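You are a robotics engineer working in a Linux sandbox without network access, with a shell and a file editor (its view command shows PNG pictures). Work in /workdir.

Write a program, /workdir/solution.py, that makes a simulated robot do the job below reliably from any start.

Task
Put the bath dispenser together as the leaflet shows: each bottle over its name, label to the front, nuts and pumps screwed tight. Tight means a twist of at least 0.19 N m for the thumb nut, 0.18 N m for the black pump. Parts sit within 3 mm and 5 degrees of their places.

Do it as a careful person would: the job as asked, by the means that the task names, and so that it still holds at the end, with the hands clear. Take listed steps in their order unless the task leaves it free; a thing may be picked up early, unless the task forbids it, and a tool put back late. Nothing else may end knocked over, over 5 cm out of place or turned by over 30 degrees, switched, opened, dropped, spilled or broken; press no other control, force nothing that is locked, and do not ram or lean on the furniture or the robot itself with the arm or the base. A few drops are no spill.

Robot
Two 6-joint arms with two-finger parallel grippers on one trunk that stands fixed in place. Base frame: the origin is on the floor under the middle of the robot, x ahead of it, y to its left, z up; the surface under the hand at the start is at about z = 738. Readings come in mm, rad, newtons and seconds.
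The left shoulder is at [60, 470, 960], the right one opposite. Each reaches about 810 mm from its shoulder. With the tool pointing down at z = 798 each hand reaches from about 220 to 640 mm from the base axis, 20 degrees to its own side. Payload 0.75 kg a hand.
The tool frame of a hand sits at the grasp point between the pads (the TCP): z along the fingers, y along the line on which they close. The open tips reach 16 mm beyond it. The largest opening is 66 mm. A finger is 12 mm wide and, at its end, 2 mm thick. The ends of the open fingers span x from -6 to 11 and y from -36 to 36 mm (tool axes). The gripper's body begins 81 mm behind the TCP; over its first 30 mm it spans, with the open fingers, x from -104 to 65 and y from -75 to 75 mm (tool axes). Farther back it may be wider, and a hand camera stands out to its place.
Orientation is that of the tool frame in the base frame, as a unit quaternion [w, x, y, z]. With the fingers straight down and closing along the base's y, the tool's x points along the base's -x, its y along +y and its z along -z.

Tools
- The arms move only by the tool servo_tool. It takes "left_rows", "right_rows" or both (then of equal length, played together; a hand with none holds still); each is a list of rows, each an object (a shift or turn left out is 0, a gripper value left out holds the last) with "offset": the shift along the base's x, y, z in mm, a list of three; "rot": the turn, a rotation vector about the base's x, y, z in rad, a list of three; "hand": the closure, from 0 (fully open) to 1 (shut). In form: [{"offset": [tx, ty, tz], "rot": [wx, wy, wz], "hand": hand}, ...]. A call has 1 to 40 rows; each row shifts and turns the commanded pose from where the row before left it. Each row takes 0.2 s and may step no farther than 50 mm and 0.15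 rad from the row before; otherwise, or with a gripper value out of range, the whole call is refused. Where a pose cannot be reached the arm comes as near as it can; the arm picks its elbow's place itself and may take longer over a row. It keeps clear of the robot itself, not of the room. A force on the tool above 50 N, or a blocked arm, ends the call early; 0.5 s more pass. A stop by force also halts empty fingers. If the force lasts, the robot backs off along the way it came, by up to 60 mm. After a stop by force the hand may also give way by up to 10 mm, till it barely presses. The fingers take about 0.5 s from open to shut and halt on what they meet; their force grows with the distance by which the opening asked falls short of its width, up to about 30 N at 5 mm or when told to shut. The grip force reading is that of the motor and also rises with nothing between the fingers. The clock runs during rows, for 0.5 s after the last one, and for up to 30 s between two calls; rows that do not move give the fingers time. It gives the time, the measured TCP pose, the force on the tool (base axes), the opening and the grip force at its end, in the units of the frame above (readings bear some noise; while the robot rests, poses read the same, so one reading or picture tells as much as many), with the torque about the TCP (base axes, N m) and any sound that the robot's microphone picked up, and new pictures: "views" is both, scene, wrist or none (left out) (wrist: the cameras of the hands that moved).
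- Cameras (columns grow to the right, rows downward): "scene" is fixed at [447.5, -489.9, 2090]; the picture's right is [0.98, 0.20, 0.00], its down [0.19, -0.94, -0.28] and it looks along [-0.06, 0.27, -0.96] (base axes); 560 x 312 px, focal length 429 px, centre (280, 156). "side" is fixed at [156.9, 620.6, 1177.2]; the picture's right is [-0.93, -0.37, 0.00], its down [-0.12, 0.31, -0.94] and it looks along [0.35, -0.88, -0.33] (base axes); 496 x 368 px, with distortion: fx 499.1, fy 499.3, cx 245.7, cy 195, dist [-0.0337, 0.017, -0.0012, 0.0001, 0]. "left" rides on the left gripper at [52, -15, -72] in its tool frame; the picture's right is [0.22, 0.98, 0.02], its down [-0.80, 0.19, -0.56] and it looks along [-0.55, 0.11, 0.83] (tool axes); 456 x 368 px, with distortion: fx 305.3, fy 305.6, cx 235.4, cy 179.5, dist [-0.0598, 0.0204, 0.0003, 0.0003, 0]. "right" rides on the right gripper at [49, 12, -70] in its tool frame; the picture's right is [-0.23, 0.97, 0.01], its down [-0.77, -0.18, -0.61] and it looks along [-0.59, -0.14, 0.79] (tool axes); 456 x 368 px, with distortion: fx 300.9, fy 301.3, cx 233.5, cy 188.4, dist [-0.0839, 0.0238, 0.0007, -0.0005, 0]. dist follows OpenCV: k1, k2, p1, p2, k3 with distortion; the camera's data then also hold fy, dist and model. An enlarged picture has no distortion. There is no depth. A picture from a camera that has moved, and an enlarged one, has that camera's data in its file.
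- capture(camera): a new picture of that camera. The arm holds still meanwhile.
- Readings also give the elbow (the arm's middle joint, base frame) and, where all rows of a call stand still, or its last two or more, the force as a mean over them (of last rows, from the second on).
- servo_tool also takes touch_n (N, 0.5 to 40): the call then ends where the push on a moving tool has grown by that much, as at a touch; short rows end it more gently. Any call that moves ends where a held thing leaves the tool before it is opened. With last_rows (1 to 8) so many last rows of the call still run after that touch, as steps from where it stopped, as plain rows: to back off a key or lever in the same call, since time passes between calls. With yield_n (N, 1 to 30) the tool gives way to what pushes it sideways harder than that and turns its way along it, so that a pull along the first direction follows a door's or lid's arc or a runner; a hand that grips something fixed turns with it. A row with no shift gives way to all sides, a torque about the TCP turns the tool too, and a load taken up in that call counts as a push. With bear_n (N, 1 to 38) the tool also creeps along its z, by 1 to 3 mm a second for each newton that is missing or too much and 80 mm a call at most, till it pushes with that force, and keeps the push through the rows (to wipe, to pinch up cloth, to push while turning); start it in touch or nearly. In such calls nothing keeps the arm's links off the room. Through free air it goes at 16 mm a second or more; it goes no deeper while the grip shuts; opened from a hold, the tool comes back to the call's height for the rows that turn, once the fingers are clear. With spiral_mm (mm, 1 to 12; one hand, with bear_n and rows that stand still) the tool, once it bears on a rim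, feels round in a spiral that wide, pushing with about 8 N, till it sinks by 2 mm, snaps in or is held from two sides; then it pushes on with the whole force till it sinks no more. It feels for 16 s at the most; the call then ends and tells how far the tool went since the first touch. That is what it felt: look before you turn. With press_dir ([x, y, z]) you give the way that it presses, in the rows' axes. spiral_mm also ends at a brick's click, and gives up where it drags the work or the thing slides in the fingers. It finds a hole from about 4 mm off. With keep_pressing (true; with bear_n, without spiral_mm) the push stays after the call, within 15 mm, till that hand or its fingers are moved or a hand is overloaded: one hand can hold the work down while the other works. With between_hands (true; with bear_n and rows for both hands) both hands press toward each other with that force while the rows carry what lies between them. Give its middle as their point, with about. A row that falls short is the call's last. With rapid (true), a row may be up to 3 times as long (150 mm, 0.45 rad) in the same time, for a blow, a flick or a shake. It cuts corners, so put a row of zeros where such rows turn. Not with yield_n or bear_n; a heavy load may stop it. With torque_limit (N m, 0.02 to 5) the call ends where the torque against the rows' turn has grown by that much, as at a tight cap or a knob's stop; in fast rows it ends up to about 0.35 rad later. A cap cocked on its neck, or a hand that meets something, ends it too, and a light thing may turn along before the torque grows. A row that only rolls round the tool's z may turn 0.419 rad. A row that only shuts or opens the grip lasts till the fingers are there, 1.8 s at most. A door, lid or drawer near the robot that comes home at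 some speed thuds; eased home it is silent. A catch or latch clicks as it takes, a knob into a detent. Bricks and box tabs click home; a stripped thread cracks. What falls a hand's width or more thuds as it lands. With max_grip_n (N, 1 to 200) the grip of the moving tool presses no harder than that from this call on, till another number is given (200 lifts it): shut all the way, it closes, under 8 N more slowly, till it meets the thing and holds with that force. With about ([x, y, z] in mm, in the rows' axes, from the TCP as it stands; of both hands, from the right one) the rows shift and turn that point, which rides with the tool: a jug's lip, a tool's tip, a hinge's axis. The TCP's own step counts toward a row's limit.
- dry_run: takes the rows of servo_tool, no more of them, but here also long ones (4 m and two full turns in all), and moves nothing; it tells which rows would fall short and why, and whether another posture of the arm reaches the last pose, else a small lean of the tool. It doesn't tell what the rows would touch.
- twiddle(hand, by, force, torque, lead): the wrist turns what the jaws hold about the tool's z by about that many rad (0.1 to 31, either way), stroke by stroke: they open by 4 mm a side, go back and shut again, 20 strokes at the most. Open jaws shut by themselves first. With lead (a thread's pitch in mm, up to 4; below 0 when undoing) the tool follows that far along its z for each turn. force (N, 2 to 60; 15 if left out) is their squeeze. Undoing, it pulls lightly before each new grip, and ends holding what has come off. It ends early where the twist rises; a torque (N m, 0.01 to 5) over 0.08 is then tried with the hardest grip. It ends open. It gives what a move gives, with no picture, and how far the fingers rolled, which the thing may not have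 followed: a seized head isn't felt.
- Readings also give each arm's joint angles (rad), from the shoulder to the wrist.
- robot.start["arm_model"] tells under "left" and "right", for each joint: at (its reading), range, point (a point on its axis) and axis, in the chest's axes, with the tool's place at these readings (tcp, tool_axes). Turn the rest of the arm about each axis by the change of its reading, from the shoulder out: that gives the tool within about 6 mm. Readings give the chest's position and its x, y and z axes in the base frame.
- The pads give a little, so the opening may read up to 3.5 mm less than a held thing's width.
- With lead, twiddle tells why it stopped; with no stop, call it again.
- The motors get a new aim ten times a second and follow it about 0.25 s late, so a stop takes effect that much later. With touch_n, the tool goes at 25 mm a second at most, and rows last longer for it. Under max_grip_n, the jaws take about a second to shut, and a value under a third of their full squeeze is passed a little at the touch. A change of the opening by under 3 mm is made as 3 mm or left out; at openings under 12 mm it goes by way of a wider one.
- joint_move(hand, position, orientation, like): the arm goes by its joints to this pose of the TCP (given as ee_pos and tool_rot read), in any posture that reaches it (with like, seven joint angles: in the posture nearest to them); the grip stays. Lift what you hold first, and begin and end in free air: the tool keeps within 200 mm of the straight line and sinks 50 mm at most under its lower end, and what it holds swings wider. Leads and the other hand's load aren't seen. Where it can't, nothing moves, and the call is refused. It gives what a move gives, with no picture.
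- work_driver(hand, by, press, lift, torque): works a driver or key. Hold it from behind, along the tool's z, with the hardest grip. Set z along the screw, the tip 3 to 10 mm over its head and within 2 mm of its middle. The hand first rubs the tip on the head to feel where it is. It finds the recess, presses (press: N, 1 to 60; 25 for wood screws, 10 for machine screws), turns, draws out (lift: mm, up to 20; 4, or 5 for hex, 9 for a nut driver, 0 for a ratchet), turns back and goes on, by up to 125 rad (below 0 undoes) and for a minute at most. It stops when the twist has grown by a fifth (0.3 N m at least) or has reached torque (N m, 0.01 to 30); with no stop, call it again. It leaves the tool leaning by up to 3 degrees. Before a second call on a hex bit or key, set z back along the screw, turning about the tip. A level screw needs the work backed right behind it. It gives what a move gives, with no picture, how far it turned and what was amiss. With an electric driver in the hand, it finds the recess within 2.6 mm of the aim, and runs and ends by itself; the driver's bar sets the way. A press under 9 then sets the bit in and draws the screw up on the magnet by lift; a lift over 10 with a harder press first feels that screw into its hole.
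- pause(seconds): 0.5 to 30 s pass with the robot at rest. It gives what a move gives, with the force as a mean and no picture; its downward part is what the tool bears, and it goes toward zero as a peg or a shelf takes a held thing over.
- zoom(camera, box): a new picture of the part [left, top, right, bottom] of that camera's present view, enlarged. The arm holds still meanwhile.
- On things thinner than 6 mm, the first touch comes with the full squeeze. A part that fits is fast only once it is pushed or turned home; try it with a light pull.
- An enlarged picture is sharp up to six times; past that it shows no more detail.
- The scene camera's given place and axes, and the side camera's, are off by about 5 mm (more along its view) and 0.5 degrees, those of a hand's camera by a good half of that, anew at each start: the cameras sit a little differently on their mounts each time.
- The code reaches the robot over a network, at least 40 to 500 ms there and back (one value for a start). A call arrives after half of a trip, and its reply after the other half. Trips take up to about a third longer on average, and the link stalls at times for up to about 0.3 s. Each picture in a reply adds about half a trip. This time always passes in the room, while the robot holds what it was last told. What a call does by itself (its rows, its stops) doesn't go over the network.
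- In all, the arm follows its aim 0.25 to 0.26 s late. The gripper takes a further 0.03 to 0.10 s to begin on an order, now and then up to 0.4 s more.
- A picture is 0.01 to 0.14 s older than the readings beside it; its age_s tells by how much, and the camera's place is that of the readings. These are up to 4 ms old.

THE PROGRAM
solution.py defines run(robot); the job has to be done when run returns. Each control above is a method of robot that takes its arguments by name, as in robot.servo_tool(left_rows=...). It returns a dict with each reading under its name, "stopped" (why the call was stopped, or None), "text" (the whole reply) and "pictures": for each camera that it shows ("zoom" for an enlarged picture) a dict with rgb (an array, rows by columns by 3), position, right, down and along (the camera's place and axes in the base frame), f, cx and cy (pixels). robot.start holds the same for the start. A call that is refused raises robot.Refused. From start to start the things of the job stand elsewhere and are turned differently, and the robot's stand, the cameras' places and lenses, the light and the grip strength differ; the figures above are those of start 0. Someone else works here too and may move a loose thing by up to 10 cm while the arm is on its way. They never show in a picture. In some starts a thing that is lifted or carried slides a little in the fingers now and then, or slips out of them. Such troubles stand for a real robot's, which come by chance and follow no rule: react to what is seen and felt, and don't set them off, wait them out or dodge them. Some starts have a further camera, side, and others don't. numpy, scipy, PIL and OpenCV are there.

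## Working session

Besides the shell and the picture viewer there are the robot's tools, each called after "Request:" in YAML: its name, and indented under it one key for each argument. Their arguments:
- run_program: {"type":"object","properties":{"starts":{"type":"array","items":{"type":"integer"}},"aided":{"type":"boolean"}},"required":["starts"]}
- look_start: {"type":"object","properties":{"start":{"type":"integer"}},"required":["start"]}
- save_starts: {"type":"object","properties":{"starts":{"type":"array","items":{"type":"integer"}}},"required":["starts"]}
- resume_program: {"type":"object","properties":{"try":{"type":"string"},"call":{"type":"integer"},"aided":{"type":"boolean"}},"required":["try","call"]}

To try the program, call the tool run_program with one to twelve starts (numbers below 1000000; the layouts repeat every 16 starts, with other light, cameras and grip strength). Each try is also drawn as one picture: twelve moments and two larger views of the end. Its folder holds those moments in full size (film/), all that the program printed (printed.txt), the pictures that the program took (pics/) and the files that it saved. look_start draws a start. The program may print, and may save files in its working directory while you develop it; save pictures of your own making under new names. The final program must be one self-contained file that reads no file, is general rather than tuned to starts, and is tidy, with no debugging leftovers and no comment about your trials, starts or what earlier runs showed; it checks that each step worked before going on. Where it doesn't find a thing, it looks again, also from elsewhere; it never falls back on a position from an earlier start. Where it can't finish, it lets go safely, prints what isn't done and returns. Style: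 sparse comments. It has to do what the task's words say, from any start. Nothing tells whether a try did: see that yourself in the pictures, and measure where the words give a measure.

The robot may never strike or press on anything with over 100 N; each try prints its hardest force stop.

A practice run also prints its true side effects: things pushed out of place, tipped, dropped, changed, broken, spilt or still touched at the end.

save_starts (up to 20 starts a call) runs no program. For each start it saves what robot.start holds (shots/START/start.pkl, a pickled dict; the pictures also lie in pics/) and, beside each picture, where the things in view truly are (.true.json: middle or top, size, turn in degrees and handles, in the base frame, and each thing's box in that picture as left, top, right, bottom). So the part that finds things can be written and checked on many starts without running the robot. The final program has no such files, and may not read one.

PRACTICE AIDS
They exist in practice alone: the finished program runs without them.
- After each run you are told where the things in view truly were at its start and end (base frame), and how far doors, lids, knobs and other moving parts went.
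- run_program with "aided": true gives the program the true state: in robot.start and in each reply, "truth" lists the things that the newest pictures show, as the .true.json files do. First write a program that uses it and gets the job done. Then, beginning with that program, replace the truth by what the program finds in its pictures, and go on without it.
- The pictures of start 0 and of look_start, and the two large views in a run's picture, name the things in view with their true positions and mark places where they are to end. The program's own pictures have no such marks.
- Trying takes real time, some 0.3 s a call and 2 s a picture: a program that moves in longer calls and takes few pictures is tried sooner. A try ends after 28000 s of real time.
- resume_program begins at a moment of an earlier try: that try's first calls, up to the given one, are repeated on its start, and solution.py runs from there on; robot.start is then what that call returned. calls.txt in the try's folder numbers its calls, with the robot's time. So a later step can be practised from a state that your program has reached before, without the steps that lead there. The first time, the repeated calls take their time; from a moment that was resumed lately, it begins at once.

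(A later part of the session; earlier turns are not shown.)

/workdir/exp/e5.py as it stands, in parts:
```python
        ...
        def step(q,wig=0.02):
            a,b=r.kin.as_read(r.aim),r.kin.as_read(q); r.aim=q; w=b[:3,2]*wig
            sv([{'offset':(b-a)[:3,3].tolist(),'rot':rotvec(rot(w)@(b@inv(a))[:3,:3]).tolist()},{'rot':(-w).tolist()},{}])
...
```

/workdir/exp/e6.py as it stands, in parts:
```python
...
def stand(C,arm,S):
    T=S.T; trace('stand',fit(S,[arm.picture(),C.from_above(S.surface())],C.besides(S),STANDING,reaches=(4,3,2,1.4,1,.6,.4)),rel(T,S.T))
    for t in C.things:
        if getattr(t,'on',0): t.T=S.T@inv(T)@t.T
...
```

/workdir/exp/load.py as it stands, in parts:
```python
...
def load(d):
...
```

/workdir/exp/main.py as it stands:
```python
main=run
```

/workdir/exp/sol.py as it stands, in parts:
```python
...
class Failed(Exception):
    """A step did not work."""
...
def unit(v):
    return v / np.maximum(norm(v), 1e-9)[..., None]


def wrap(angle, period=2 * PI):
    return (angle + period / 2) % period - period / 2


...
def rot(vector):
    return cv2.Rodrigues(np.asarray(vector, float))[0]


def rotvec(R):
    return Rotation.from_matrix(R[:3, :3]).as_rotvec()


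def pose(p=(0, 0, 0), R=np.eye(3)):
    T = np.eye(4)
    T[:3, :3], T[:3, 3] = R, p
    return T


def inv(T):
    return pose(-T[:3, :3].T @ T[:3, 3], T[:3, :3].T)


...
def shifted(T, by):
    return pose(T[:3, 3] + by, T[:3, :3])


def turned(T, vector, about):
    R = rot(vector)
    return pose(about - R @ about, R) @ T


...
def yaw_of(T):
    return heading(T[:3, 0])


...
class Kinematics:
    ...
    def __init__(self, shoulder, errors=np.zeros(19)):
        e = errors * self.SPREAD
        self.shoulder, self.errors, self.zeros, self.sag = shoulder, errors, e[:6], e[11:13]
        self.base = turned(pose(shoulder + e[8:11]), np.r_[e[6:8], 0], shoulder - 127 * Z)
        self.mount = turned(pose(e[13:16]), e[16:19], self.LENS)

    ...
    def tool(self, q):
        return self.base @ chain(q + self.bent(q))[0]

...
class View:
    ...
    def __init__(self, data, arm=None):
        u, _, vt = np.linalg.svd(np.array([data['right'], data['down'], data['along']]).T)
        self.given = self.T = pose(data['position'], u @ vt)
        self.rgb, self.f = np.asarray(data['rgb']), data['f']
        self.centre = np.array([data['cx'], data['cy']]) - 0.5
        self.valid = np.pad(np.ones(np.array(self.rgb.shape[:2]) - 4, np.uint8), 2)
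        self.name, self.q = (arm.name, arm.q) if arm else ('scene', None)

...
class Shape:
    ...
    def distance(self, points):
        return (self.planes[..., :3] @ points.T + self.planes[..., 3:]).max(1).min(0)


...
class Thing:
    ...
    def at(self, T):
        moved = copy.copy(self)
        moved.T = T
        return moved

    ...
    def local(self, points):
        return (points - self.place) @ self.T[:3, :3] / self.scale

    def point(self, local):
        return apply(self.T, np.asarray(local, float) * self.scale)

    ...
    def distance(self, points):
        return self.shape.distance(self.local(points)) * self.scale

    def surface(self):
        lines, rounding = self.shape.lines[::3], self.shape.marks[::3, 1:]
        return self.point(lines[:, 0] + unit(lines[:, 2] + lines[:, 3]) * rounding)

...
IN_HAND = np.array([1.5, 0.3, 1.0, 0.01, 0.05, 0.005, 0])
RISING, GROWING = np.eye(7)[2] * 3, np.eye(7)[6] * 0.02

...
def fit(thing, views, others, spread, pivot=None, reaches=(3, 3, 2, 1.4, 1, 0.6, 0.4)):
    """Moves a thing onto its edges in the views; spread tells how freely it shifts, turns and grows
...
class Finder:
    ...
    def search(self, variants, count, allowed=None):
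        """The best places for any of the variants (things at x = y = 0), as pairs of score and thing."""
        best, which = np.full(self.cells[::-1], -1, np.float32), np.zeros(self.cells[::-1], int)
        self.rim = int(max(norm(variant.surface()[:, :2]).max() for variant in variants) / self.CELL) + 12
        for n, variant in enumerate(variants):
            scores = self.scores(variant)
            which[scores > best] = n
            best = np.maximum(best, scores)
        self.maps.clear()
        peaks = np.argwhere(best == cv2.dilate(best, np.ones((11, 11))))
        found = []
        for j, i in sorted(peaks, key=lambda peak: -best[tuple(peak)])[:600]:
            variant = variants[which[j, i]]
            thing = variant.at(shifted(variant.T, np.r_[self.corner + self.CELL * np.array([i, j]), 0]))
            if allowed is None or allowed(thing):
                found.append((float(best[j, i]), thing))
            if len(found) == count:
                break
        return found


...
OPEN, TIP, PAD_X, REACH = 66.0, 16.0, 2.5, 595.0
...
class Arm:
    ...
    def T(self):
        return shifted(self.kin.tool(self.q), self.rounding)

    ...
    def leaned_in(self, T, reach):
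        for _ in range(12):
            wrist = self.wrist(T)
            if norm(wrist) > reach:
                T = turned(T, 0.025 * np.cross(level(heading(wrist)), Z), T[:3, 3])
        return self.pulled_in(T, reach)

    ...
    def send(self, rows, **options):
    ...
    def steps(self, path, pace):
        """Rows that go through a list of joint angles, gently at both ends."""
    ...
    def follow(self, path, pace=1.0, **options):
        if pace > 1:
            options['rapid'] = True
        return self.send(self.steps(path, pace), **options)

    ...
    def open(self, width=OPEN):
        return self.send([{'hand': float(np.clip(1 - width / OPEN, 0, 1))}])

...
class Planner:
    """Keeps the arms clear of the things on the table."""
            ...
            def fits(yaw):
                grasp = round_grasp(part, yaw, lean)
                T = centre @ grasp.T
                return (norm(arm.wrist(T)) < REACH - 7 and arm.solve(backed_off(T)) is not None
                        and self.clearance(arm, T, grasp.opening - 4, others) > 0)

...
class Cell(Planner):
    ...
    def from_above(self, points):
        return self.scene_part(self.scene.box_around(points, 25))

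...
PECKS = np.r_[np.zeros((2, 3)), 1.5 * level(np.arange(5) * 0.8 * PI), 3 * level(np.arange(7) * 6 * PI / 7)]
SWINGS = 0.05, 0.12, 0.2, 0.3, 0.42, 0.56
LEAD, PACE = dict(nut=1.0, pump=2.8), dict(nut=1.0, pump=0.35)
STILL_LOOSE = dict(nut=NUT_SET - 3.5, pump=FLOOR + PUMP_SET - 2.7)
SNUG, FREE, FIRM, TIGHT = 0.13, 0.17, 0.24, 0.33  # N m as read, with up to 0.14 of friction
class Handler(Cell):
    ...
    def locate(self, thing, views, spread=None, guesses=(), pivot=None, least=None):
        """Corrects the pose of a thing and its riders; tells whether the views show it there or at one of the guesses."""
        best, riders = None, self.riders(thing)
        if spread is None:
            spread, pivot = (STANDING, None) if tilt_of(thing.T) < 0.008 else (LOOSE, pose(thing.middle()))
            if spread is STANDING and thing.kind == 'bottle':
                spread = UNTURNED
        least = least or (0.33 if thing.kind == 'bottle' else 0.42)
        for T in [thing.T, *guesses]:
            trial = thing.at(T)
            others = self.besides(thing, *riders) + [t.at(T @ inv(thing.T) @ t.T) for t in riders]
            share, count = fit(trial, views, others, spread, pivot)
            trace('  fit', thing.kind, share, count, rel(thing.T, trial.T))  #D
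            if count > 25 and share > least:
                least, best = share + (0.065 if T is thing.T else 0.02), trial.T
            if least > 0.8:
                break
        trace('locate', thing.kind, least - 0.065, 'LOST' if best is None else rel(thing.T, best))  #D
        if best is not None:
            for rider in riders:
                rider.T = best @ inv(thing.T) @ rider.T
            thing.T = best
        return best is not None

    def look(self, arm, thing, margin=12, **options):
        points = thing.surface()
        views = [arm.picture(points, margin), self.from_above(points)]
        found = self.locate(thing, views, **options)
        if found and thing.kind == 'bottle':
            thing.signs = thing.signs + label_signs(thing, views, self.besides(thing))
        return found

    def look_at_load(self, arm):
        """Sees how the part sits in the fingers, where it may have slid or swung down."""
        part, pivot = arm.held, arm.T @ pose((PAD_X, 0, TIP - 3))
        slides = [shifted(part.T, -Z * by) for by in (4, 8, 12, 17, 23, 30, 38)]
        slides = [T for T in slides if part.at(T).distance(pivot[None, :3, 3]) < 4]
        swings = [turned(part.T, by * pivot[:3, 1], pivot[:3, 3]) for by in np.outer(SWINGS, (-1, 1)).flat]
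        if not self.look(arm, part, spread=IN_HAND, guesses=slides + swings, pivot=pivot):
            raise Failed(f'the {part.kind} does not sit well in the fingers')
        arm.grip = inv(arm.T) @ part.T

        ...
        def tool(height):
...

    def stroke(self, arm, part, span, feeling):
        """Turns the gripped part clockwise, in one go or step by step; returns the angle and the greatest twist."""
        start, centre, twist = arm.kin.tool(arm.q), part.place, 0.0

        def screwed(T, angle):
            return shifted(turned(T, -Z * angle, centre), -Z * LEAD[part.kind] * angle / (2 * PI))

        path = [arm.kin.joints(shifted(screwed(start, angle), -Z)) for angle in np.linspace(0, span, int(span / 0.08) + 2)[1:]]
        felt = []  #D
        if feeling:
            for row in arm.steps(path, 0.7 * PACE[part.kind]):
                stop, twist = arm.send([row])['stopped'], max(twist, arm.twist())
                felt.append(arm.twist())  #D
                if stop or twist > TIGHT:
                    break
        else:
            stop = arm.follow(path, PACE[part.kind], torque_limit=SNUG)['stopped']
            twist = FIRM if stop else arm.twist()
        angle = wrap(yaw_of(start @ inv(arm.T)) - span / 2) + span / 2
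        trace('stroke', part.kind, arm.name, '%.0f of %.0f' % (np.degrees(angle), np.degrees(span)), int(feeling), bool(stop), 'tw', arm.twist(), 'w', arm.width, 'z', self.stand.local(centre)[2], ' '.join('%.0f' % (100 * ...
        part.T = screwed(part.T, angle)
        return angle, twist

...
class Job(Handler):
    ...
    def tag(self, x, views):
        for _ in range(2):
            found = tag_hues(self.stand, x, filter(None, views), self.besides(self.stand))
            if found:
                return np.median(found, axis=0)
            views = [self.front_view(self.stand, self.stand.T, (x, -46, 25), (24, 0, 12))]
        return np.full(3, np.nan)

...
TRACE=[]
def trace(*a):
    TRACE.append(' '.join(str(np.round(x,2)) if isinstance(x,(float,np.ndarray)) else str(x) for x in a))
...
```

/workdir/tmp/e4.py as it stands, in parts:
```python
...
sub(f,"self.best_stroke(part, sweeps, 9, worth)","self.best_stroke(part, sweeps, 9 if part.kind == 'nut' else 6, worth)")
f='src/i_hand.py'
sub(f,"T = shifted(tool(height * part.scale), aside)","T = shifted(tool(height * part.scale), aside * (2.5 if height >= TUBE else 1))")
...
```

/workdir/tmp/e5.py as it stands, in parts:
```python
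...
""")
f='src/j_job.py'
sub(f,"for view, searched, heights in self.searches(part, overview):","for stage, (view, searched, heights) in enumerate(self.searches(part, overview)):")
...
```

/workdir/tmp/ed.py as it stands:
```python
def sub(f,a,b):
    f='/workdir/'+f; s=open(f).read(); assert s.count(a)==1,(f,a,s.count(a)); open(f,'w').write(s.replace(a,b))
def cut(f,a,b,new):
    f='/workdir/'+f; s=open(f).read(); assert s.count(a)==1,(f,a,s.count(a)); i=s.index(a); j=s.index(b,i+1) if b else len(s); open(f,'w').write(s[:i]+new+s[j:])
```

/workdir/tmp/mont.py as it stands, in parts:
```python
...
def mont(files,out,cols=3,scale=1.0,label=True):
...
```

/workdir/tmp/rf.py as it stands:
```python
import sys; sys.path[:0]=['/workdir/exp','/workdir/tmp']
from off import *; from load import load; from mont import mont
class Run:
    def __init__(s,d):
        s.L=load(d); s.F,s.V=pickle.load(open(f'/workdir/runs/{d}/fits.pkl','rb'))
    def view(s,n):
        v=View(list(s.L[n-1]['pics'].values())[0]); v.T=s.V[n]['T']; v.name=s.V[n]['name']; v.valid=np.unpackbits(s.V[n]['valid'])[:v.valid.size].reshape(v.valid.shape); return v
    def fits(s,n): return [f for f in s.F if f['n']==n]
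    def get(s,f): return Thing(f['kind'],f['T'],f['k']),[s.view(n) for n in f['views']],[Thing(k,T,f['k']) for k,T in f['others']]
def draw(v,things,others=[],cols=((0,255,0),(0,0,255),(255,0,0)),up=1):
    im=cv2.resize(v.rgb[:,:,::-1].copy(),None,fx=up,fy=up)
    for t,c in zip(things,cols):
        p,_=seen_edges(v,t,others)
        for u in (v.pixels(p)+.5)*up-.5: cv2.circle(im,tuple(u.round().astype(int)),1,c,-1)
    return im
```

View /workdir/tmp/m.png

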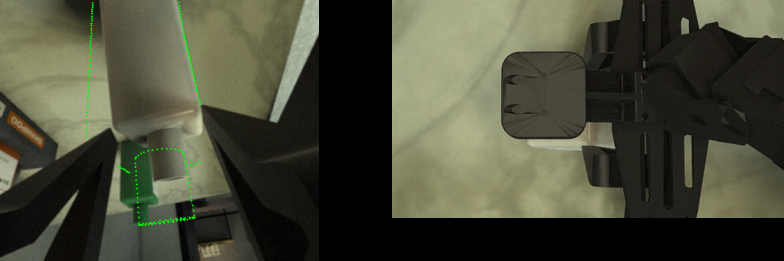

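```bash
cd /workdir && cp -r src tmp/src027 && cat > tmp/e7.py <<'E'
import sys; sys.path[:0]=['/workdir/tmp']
from ed import *
f='src/i_hand.py'
sub(f,"SWINGS = 0.05, 0.12, 0.2, 0.3, 0.42, 0.56\n","""# How far a held part may have slid down and swung, the likeliest first.
SLIPS = sorted(itertools.product((0, 4, 8, 12, 17, 23, 30, 38), {s * a for s in (1, -1) for a in (0, 0.05, 0.12, 0.2, 0.3, 0.42, 0.56)}),
               key=lambda slip: slip[0] / 60 + abs(slip[1]) + 0.4 * all(slip))[1:]
""")
sub(f,"        for T in [thing.T, *guesses]:\n","        for tried, T in enumerate([thing.T, *guesses]):\n")
sub(f,"            if least > 0.8:\n","            if least > np.interp(tried, (12, 26), (0.8, 0.56)):\n")
cut(f,"        slides = [shifted(part.T, -Z * by) for by in (4,","            raise Failed(f'the {part.kind} does not sit well","""        slips = [turned(shifted(part.T, -Z * slide), swing * pivot[:3, 1], pivot[:3, 3]) for slide, swing in SLIPS]
        slips = [T for T in slips if part.at(T).distance(pivot[None, :3, 3]) < 6]
        if not self.look(arm, part, spread=IN_HAND, guesses=slips, pivot=pivot):
""")
cut(f,"        if feeling:\n            for row in arm.steps","        else:\n            stop = arm.follow(path, PACE",'''        if feeling:
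            unturned = self.stand_yaw(centre)
            for row in arm.steps(path, 0.7 * PACE[part.kind]):
                stop, twist = arm.send([row])['stopped'], max(twist, arm.twist())
                felt.append(arm.twist())  #D
                if stop or twist > TIGHT:
                    break
                if twist > FREE and wrap(unturned - self.stand_yaw(centre)) > 0.045:
                    twist += TIGHT - FIRM
                    trace('STAND TURNS', np.degrees(unturned - yaw_of(self.stand.T)))  #D
                    break
''')
sub(f,'''    def stroke(self, arm, part, span, feeling):
        """Turns the gripped part clockwise, in one go or step by step; returns the angle and the greatest twist."""
''','''    def stand_yaw(self, centre):
        guesses = [turned(self.stand.T, -Z * by, centre) for by in (0.03, 0.06, 0.1)]
        self.locate(self.stand, [self.from_above(self.stand.surface())], guesses=guesses, least=0.3)
        return yaw_of(self.stand.T)

    def stroke(self, arm, part, span, feeling):
        """Turns the gripped part clockwise, in one go or step by step. Returns the angle and the greatest twist,
        which counts for more if it turned the whole stand."""
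''')
sub(f,"start, centre, twist = arm.kin.tool(arm.q), part.place, 0.0","start, before, centre, twist = arm.kin.tool(arm.q), part.T, part.place, 0.0")
sub(f,"part.T = screwed(part.T, angle)","part.T = screwed(before, angle)")
sub('src/j_job.py',"for _ in range(12):\n            try:","for _ in range(20):\n            try:")
E
python3 tmp/e7.py; python3 build.py -; cat > tmp/ih5.py <<'E'
import sys; sys.path[:0]=['/workdir/exp','/workdir/tmp']
from rf import *
import sol
R=Run('027_start71')
for n in 213,216:
    f=R.fits(n)[0]; t,vs,o=R.get(f); t.T=f['T0']; P=f['pivot']
    j=Job.__new__(Job); Planner.__init__(j); j.things=o+[t]
    slips = [turned(shifted(t.T, -Z * slide), swing * P[:3, 1], P[:3, 3]) for slide, swing in SLIPS]
    slips = [T for T in slips if t.at(T).distance(P[None, :3, 3]) < 6]
    sol.TRACE.clear(); t0=time.time(); j.locate(t,vs,IN_HAND,slips,P); print(len(slips),len(sol.TRACE),sol.TRACE[-1],time.time()-t0)
E
python3 tmp/ih5.py; cat exp/e10.py
```

```text
103 105 locate bottle 0.47 [ 16.6  -1.   -6.3  -0.6 -10.3   0.3] 4.666841745376587
103 105 locate bottle 0.39 [ 28.8  -0.6 -13.6  -0.2 -16.2   0. ] 6.363651752471924
# fault injection: drop parts at random moments of the carry
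KINDS=('bottle','plate','nut','pump'); SCREW=False; SHARE=dict(bottle=.6,plate=1,nut=1,pump=.67)
RNG=None; DUE=[None]
_travel=Cell.travel
def travel(self,arm,T):
    if not (arm.held and DUE[0] is arm.held): return _travel(self,arm,T)
    DUE[0]=None
    for o in self.arms.values():
        if o is not arm: self.park(o)
    path=self.route(arm,T); f=RNG.uniform(0,1); arm.go(path[:max(1,int(len(path)*f))],.7)
    part=arm.held; trace('DROP',part.kind,f,part.place-Z*self.table); arm.held=None; w=arm.width
    arm.open(w+5); arm.send([{},{}]); arm.held=part; arm.width=w; arm.shut()
Cell.travel=travel
if not SCREW: Handler.screw=lambda s,p: None
_install=Job.install
def install(self,part,spot):
    DUE[0]=part if part.kind in KINDS and RNG.uniform()<SHARE[part.kind] else None
    self.troubles=0
    try: _install(self,part,spot); trace('INSTALLED',part.kind,self.troubles); print('OK',part.kind,self.troubles)
    except (Failed,SystemError) as e:
        trace('GIVEUP',part.kind,e); print('GIVEUP',part.kind); self.done.append(part); self.release()
        if part.kind in('bottle','plate'): raise Failed('stop')
Job.install=install
_release=Job.release
def release(self):
    _release(self); self.troubles+=1
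    if self.troubles==4: raise SystemError
Job.release=release
def main(robot,run=run):
    global RNG
    RNG=np.random.default_rng(int(abs(robot.start['pictures']['scene']['position'][0])*100)+SALT); run(robot)
SALT=0
```

```bash
cd /workdir && cat >> tmp/ih5.py <<'E'
    IM=globals().setdefault('IM',[]); IM+=[draw(vs[0],[t],o)]+([draw(vs[1],[t],o)] if n==216 else []); print(t.point((0,0,66)).round(),sorted([str(l) for l in sol.TRACE[:-1]],reverse=True)[:3])
mont(IM,'/workdir/tmp/m.png',3,.8)
E
python3 tmp/ih5.py | sed -E 's/  +/ /g'
```

```text
103 105 locate bottle 0.47 [ 16.6 -1. -6.3 -0.6 -10.3 0.3] 4.50038480758667
[309. -37. 834.] [' fit bottle 0.51 198 [ 16.6 -1. -6.3 -0.6 -10.3 0.3]', ' fit bottle 0.51 195 [ 20.6 -0.8 -5.3 -0.4 -12.6 0.2]', ' fit bottle 0.43 206 [ 9.5 -1.1 -0.2 -0.7 -5.9 0.3]']
103 105 locate bottle 0.39 [ 28.8 -0.6 -13.6 -0.2 -16.2 0. ] 6.132657051086426
[526. -32. 846.] [' fit bottle 0.44 252 [ 28.8 -0.6 -13.6 -0.2 -16.2 0. ]', ' fit bottle 0.42 291 [ 13.1 -1.2 -15.1 -0.6 -7.7 0.3]', ' fit bottle 0.41 283 [ 19.7 -0.8 -7.3 -0.4 -12.7 0.1]']
```

View /workdir/tmp/m.png

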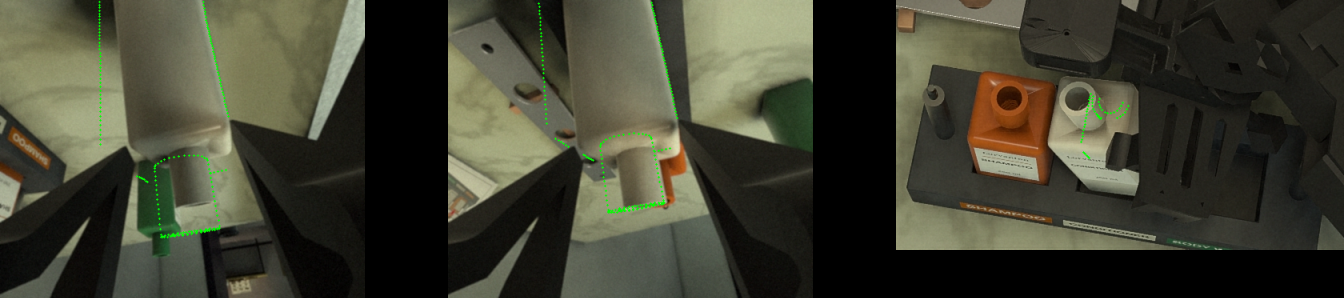

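```bash
cd /workdir && cat > tmp/ih6.py <<'E'
import sys; sys.path[:0]=['/workdir/exp','/workdir/tmp']
from rf import *
R=Run('027_start71'); IM=[]
for n in 213,216:
    f=R.fits(n)[0]; t,vs,o=R.get(f); P=f['pivot']; res=[]
    for x,z,a in itertools.product((-24,-12,0,12),(0,12,24),(-.3,-.15,0,.15,.3)):
        u=t.at(P@pose((x,0,z),rot(Y*a))@inv(P)@f['T0']); s=fit(u,vs,o,np.array([6,.3,6,.01,.12,.005,0]),P,(5,4,3,3,2,1.4,1,.6,.4))
        D=inv(P)@u.T@inv(f['T0'])@P; res.append((round(s[0],2),s[1],(x,z,a),D[:3,3].round(),np.degrees(rotvec(D))[1].round(),u.local(P[:3,3]).round(),u))
    res.sort(key=lambda r:-r[0])
    for r in res[:6]: print(n,r[:-1])
    print(t.at(f['T0']).local(P[:3,3]).round()); IM+=[draw(v,[res[0][-1]],o) for v in vs[:1+(n==216)]]
mont(IM,'/workdir/tmp/m.png',3,.8)
E
python3 tmp/ih6.py | sed -E 's/  +/ /g; s/array//g; s/np.float64//g'
```

```text
213 (0.61, 219, (-12, 12, -0.15), ([-13., -0., 20.]), (13.0), ([23., -0., 96.]))
213 (0.61, 218, (0, 12, -0.15), ([-13., -0., 20.]), (12.0), ([23., -0., 96.]))
213 (0.61, 218, (0, 12, 0), ([-13., -0., 20.]), (13.0), ([23., -0., 96.]))
213 (0.59, 210, (0, 24, 0), ([-5., -0., 31.]), (15.0), ([ 24., -0., 109.]))
213 (0.59, 210, (12, 24, 0.3), ([-5., -0., 31.]), (15.0), ([ 24., -0., 109.]))
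213 (0.58, 211, (-24, 0, 0.15), ([-30., -0., -1.]), (13.0), ([23., -0., 68.]))
[-0. 0. 88.]
216 (0.58, 358, (-12, 24, 0.3), ([-10., 1., 20.]), (16.0), ([20., 0., 97.]))
216 (0.58, 391, (0, 24, 0.15), ([-4., 1., 28.]), (16.0), ([ 21., 0., 108.]))
216 (0.57, 357, (-12, 12, 0.15), ([-10., 1., 20.]), (16.0), ([20., 0., 97.]))
216 (0.57, 391, (0, 24, 0.3), ([-4., 1., 28.]), (16.0), ([ 21., 0., 108.]))
216 (0.56, 357, (-12, 12, 0), ([-10., 1., 20.]), (16.0), ([20., 0., 97.]))
216 (0.56, 357, (-12, 12, 0.3), ([-10., 1., 20.]), (16.0), ([21., 0., 97.]))
[-1. 0. 88.]
```

View /workdir/tmp/m.png

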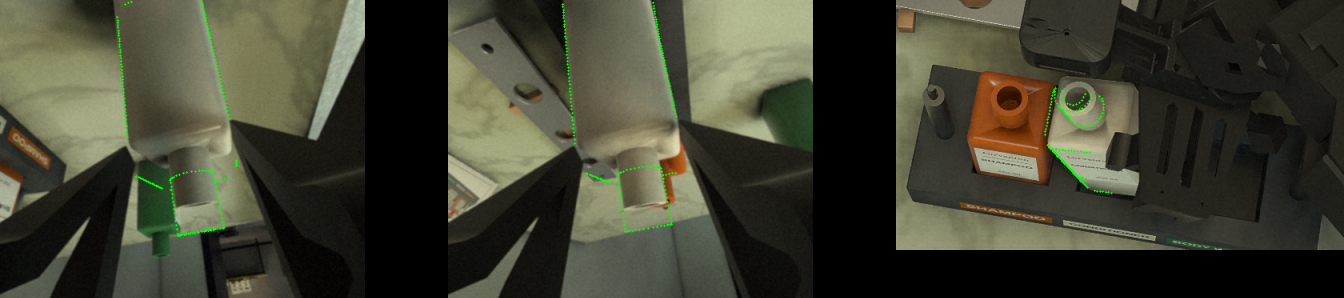

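```bash
cd /workdir && cat > tmp/e8.py <<'E'
import sys; sys.path[:0]=['/workdir/tmp']
from ed import *
f='src/i_hand.py'
cut(f,"# How far a held part may have slid down and swung","LEAD, PACE =","SLIDES, SWINGS = (4, 8, 12, 17, 23, 30, 38), np.outer((0.05, 0.12, 0.2, 0.3, 0.42, 0.56), (-1, 1))\n")
sub(f,"        for tried, T in enumerate([thing.T, *guesses]):\n","        for T in [thing.T, *guesses]:\n")
sub(f,"            if least > np.interp(tried, (12, 26), (0.8, 0.56)):\n","            if least > 0.8:\n")
sub(f,'''"""Corrects the pose of a thing and its riders; tells whether the views show it there or at one of the guesses."""
        best, riders = None, self.riders(thing)''','''"""Corrects the pose of a thing and its riders; tells how well the views show it there or at a guess, 0 if not."""
        best, found, riders = None, 0.0, self.riders(thing)''')
sub(f,"least, best = share + (0.065 if T is thing.T else 0.02), trial.T","best, found, least = trial.T, share, share + (0.065 if T is thing.T else 0.02)")
sub(f,"thing.kind, least - 0.065, 'LOST'","thing.kind, found, 'LOST'")
sub(f,"        if best is not None:\n            for rider","        if found:\n            for rider")
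sub(f,"        return best is not None\n","        return found\n")
cut(f,"        part, pivot = arm.held, arm.T @ pose((PAD_X, 0, TIP - 3))","            raise Failed(f'the {part.kind} does not sit well","""        part, before, pivot = arm.held, arm.held.T, arm.T @ pose((PAD_X, 0, TIP - 3))

        def slipped(slides, swings):
            poses = [turned(shifted(before, slide * unit(pivot[:3, 2] - Z)), swing * pivot[:3, 1], pivot[:3, 3])
                     for slide, swing in itertools.product(slides, swings)]
            return [T for T in poses if part.at(T).distance(pivot[None, :3, 3]) < (9 if part.kind == 'bottle' else 4)]

        found = self.look(arm, part, spread=IN_HAND, pivot=pivot, guesses=slipped(SLIDES, [0]) + slipped([0], SWINGS.flat))
        if found < 0.52:
            found += self.look(arm, part, 35, spread=SLIPPED, pivot=pivot, least=max(found + 0.09, 0.45),
                               guesses=slipped((0, *SLIDES), (0, *SWINGS[1::2].flat)))
        if not found:
""")
sub('src/d_vision.py',"RISING, GROWING","SLIPPED = np.array([6, 0.5, 4, 0.015, 0.12, 0.01, 0])\nRISING, GROWING")
E
python3 tmp/e8.py; python3 build.py -; cat > tmp/ih5.py <<'E'
import sys; sys.path[:0]=['/workdir/exp','/workdir/tmp']
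from rf import *
import sol,types,glob
for d in sorted(glob.glob('/workdir/runs/02[67]_start*')):
  F,V=pickle.load(open(d+'/fits.pkl','rb')); ns=[n for n,g in itertools.groupby([f for f in F if f['spread'][1]==0.3],key=lambda f:f['n']) if max(f['r'][0] for f in g)<.52]
  if not ns: continue
  R=Run(d.split('/')[-1])
  for n in ns[:4]:
    f=R.fits(n)[0]; t,vs,o=R.get(f); t.T=f['T0']; P=f['pivot']
    j=Job.__new__(Job); Planner.__init__(j); j.things=o+[t]; j.look=lambda arm,th,m=0,**k: j.locate(th,vs,**k)
    arm=types.SimpleNamespace(held=t,T=P@pose((-PAD_X,0,3-TIP))); sol.TRACE.clear(); t0=time.time()
    try: j.look_at_load(arm)
    except Failed: pass
    print(d[-6:],n,[str(l)[7:] for l in sol.TRACE if 'locate' in str(l)],t.local(P[:3,3]).round(),round(time.time()-t0))
E
python3 tmp/ih5.py | sed -E 's/  +/ /g'
```

```text
tart49 149 ['bottle 0.39 [10.2 -1.1 0.4 -0.7 -6.5 0.2]', 'bottle 0.0 LOST'] [-1. 0. 86.] 4
tart50 217 ['bottle 0.46 [-0.8 3.5 -4.3 1.2 0.3 -0.1]', 'bottle 0.0 LOST'] [ 0. -1. 90.] 5
tart71 119 ['bottle 0.5 [-0.3 -0.5 -0.8 -0.3 0.3 -0. ]', 'bottle 0.0 LOST'] [-0. -0. 86.] 3
tart71 213 ['bottle 0.39 [-0.8 -0.7 -0. -0.5 0.9 0.2]', 'bottle 0.49 [ 9.7 -1. -20.5 -0.4 -16.4 0.3]'] [ 20. 0. 108.] 3
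tart71 216 ['bottle 0.37 [-2.3 -1.3 0.4 -0.7 0.7 0.4]', 'bottle 0.0 LOST'] [ 0. 0. 88.] 5
tart71 223 ['bottle 0.45 [ 0.5 0.2 -0.8 -0.1 1.5 0.1]', 'bottle 0.0 LOST'] [-2. 0. 89.] 3
tart75 125 ['bottle 0.46 [ 0.6 0.4 -0.1 0.2 -0.1 0.1]', 'bottle 0.0 LOST'] [-2. -0. 86.] 3
```

```bash
cd /workdir && ls && cat dev.sh && cat build.py && wc -l src/*
```

```text
build.py
dev.sh
exp
pics
runs
shots
solution.py
src
start0
tmp
#!/bin/bash
cd /workdir && python3 build.py exp/main.py "$@" exp/devrun.py
"""usage: build.py [dev files...]; with none, the final program is built."""
import sys,glob,re
final=len(sys.argv)==1
parts=[open(f).read() for f in sorted(glob.glob('/workdir/src/*.py'))]
s='\n\n'.join(p.rstrip('\n')+'\n' for p in parts)
if final:
    s=''.join(l for l in s.splitlines(True) if not l.rstrip().endswith('#D'))
else:
    s+='\n\n'+open('/workdir/exp/dev.py').read()
    open('/workdir/exp/sol.py','w').write(s)
    for f in sys.argv[1:]:
        if f!='-': s+='\n\n'+open(f).read()
open('/workdir/solution.py','w').write(s)
compile(s,'solution.py','exec')
   164 src/a_geom.py
   242 src/b_camera.py
   156 src/c_shapes.py
    65 src/d_vision.py
   260 src/e_find.py
   271 src/f_arm.py
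   413 src/g_plan.py
   100 src/h_cell.py
   280 src/i_hand.py
   213 src/j_job.py
  2164 total
```

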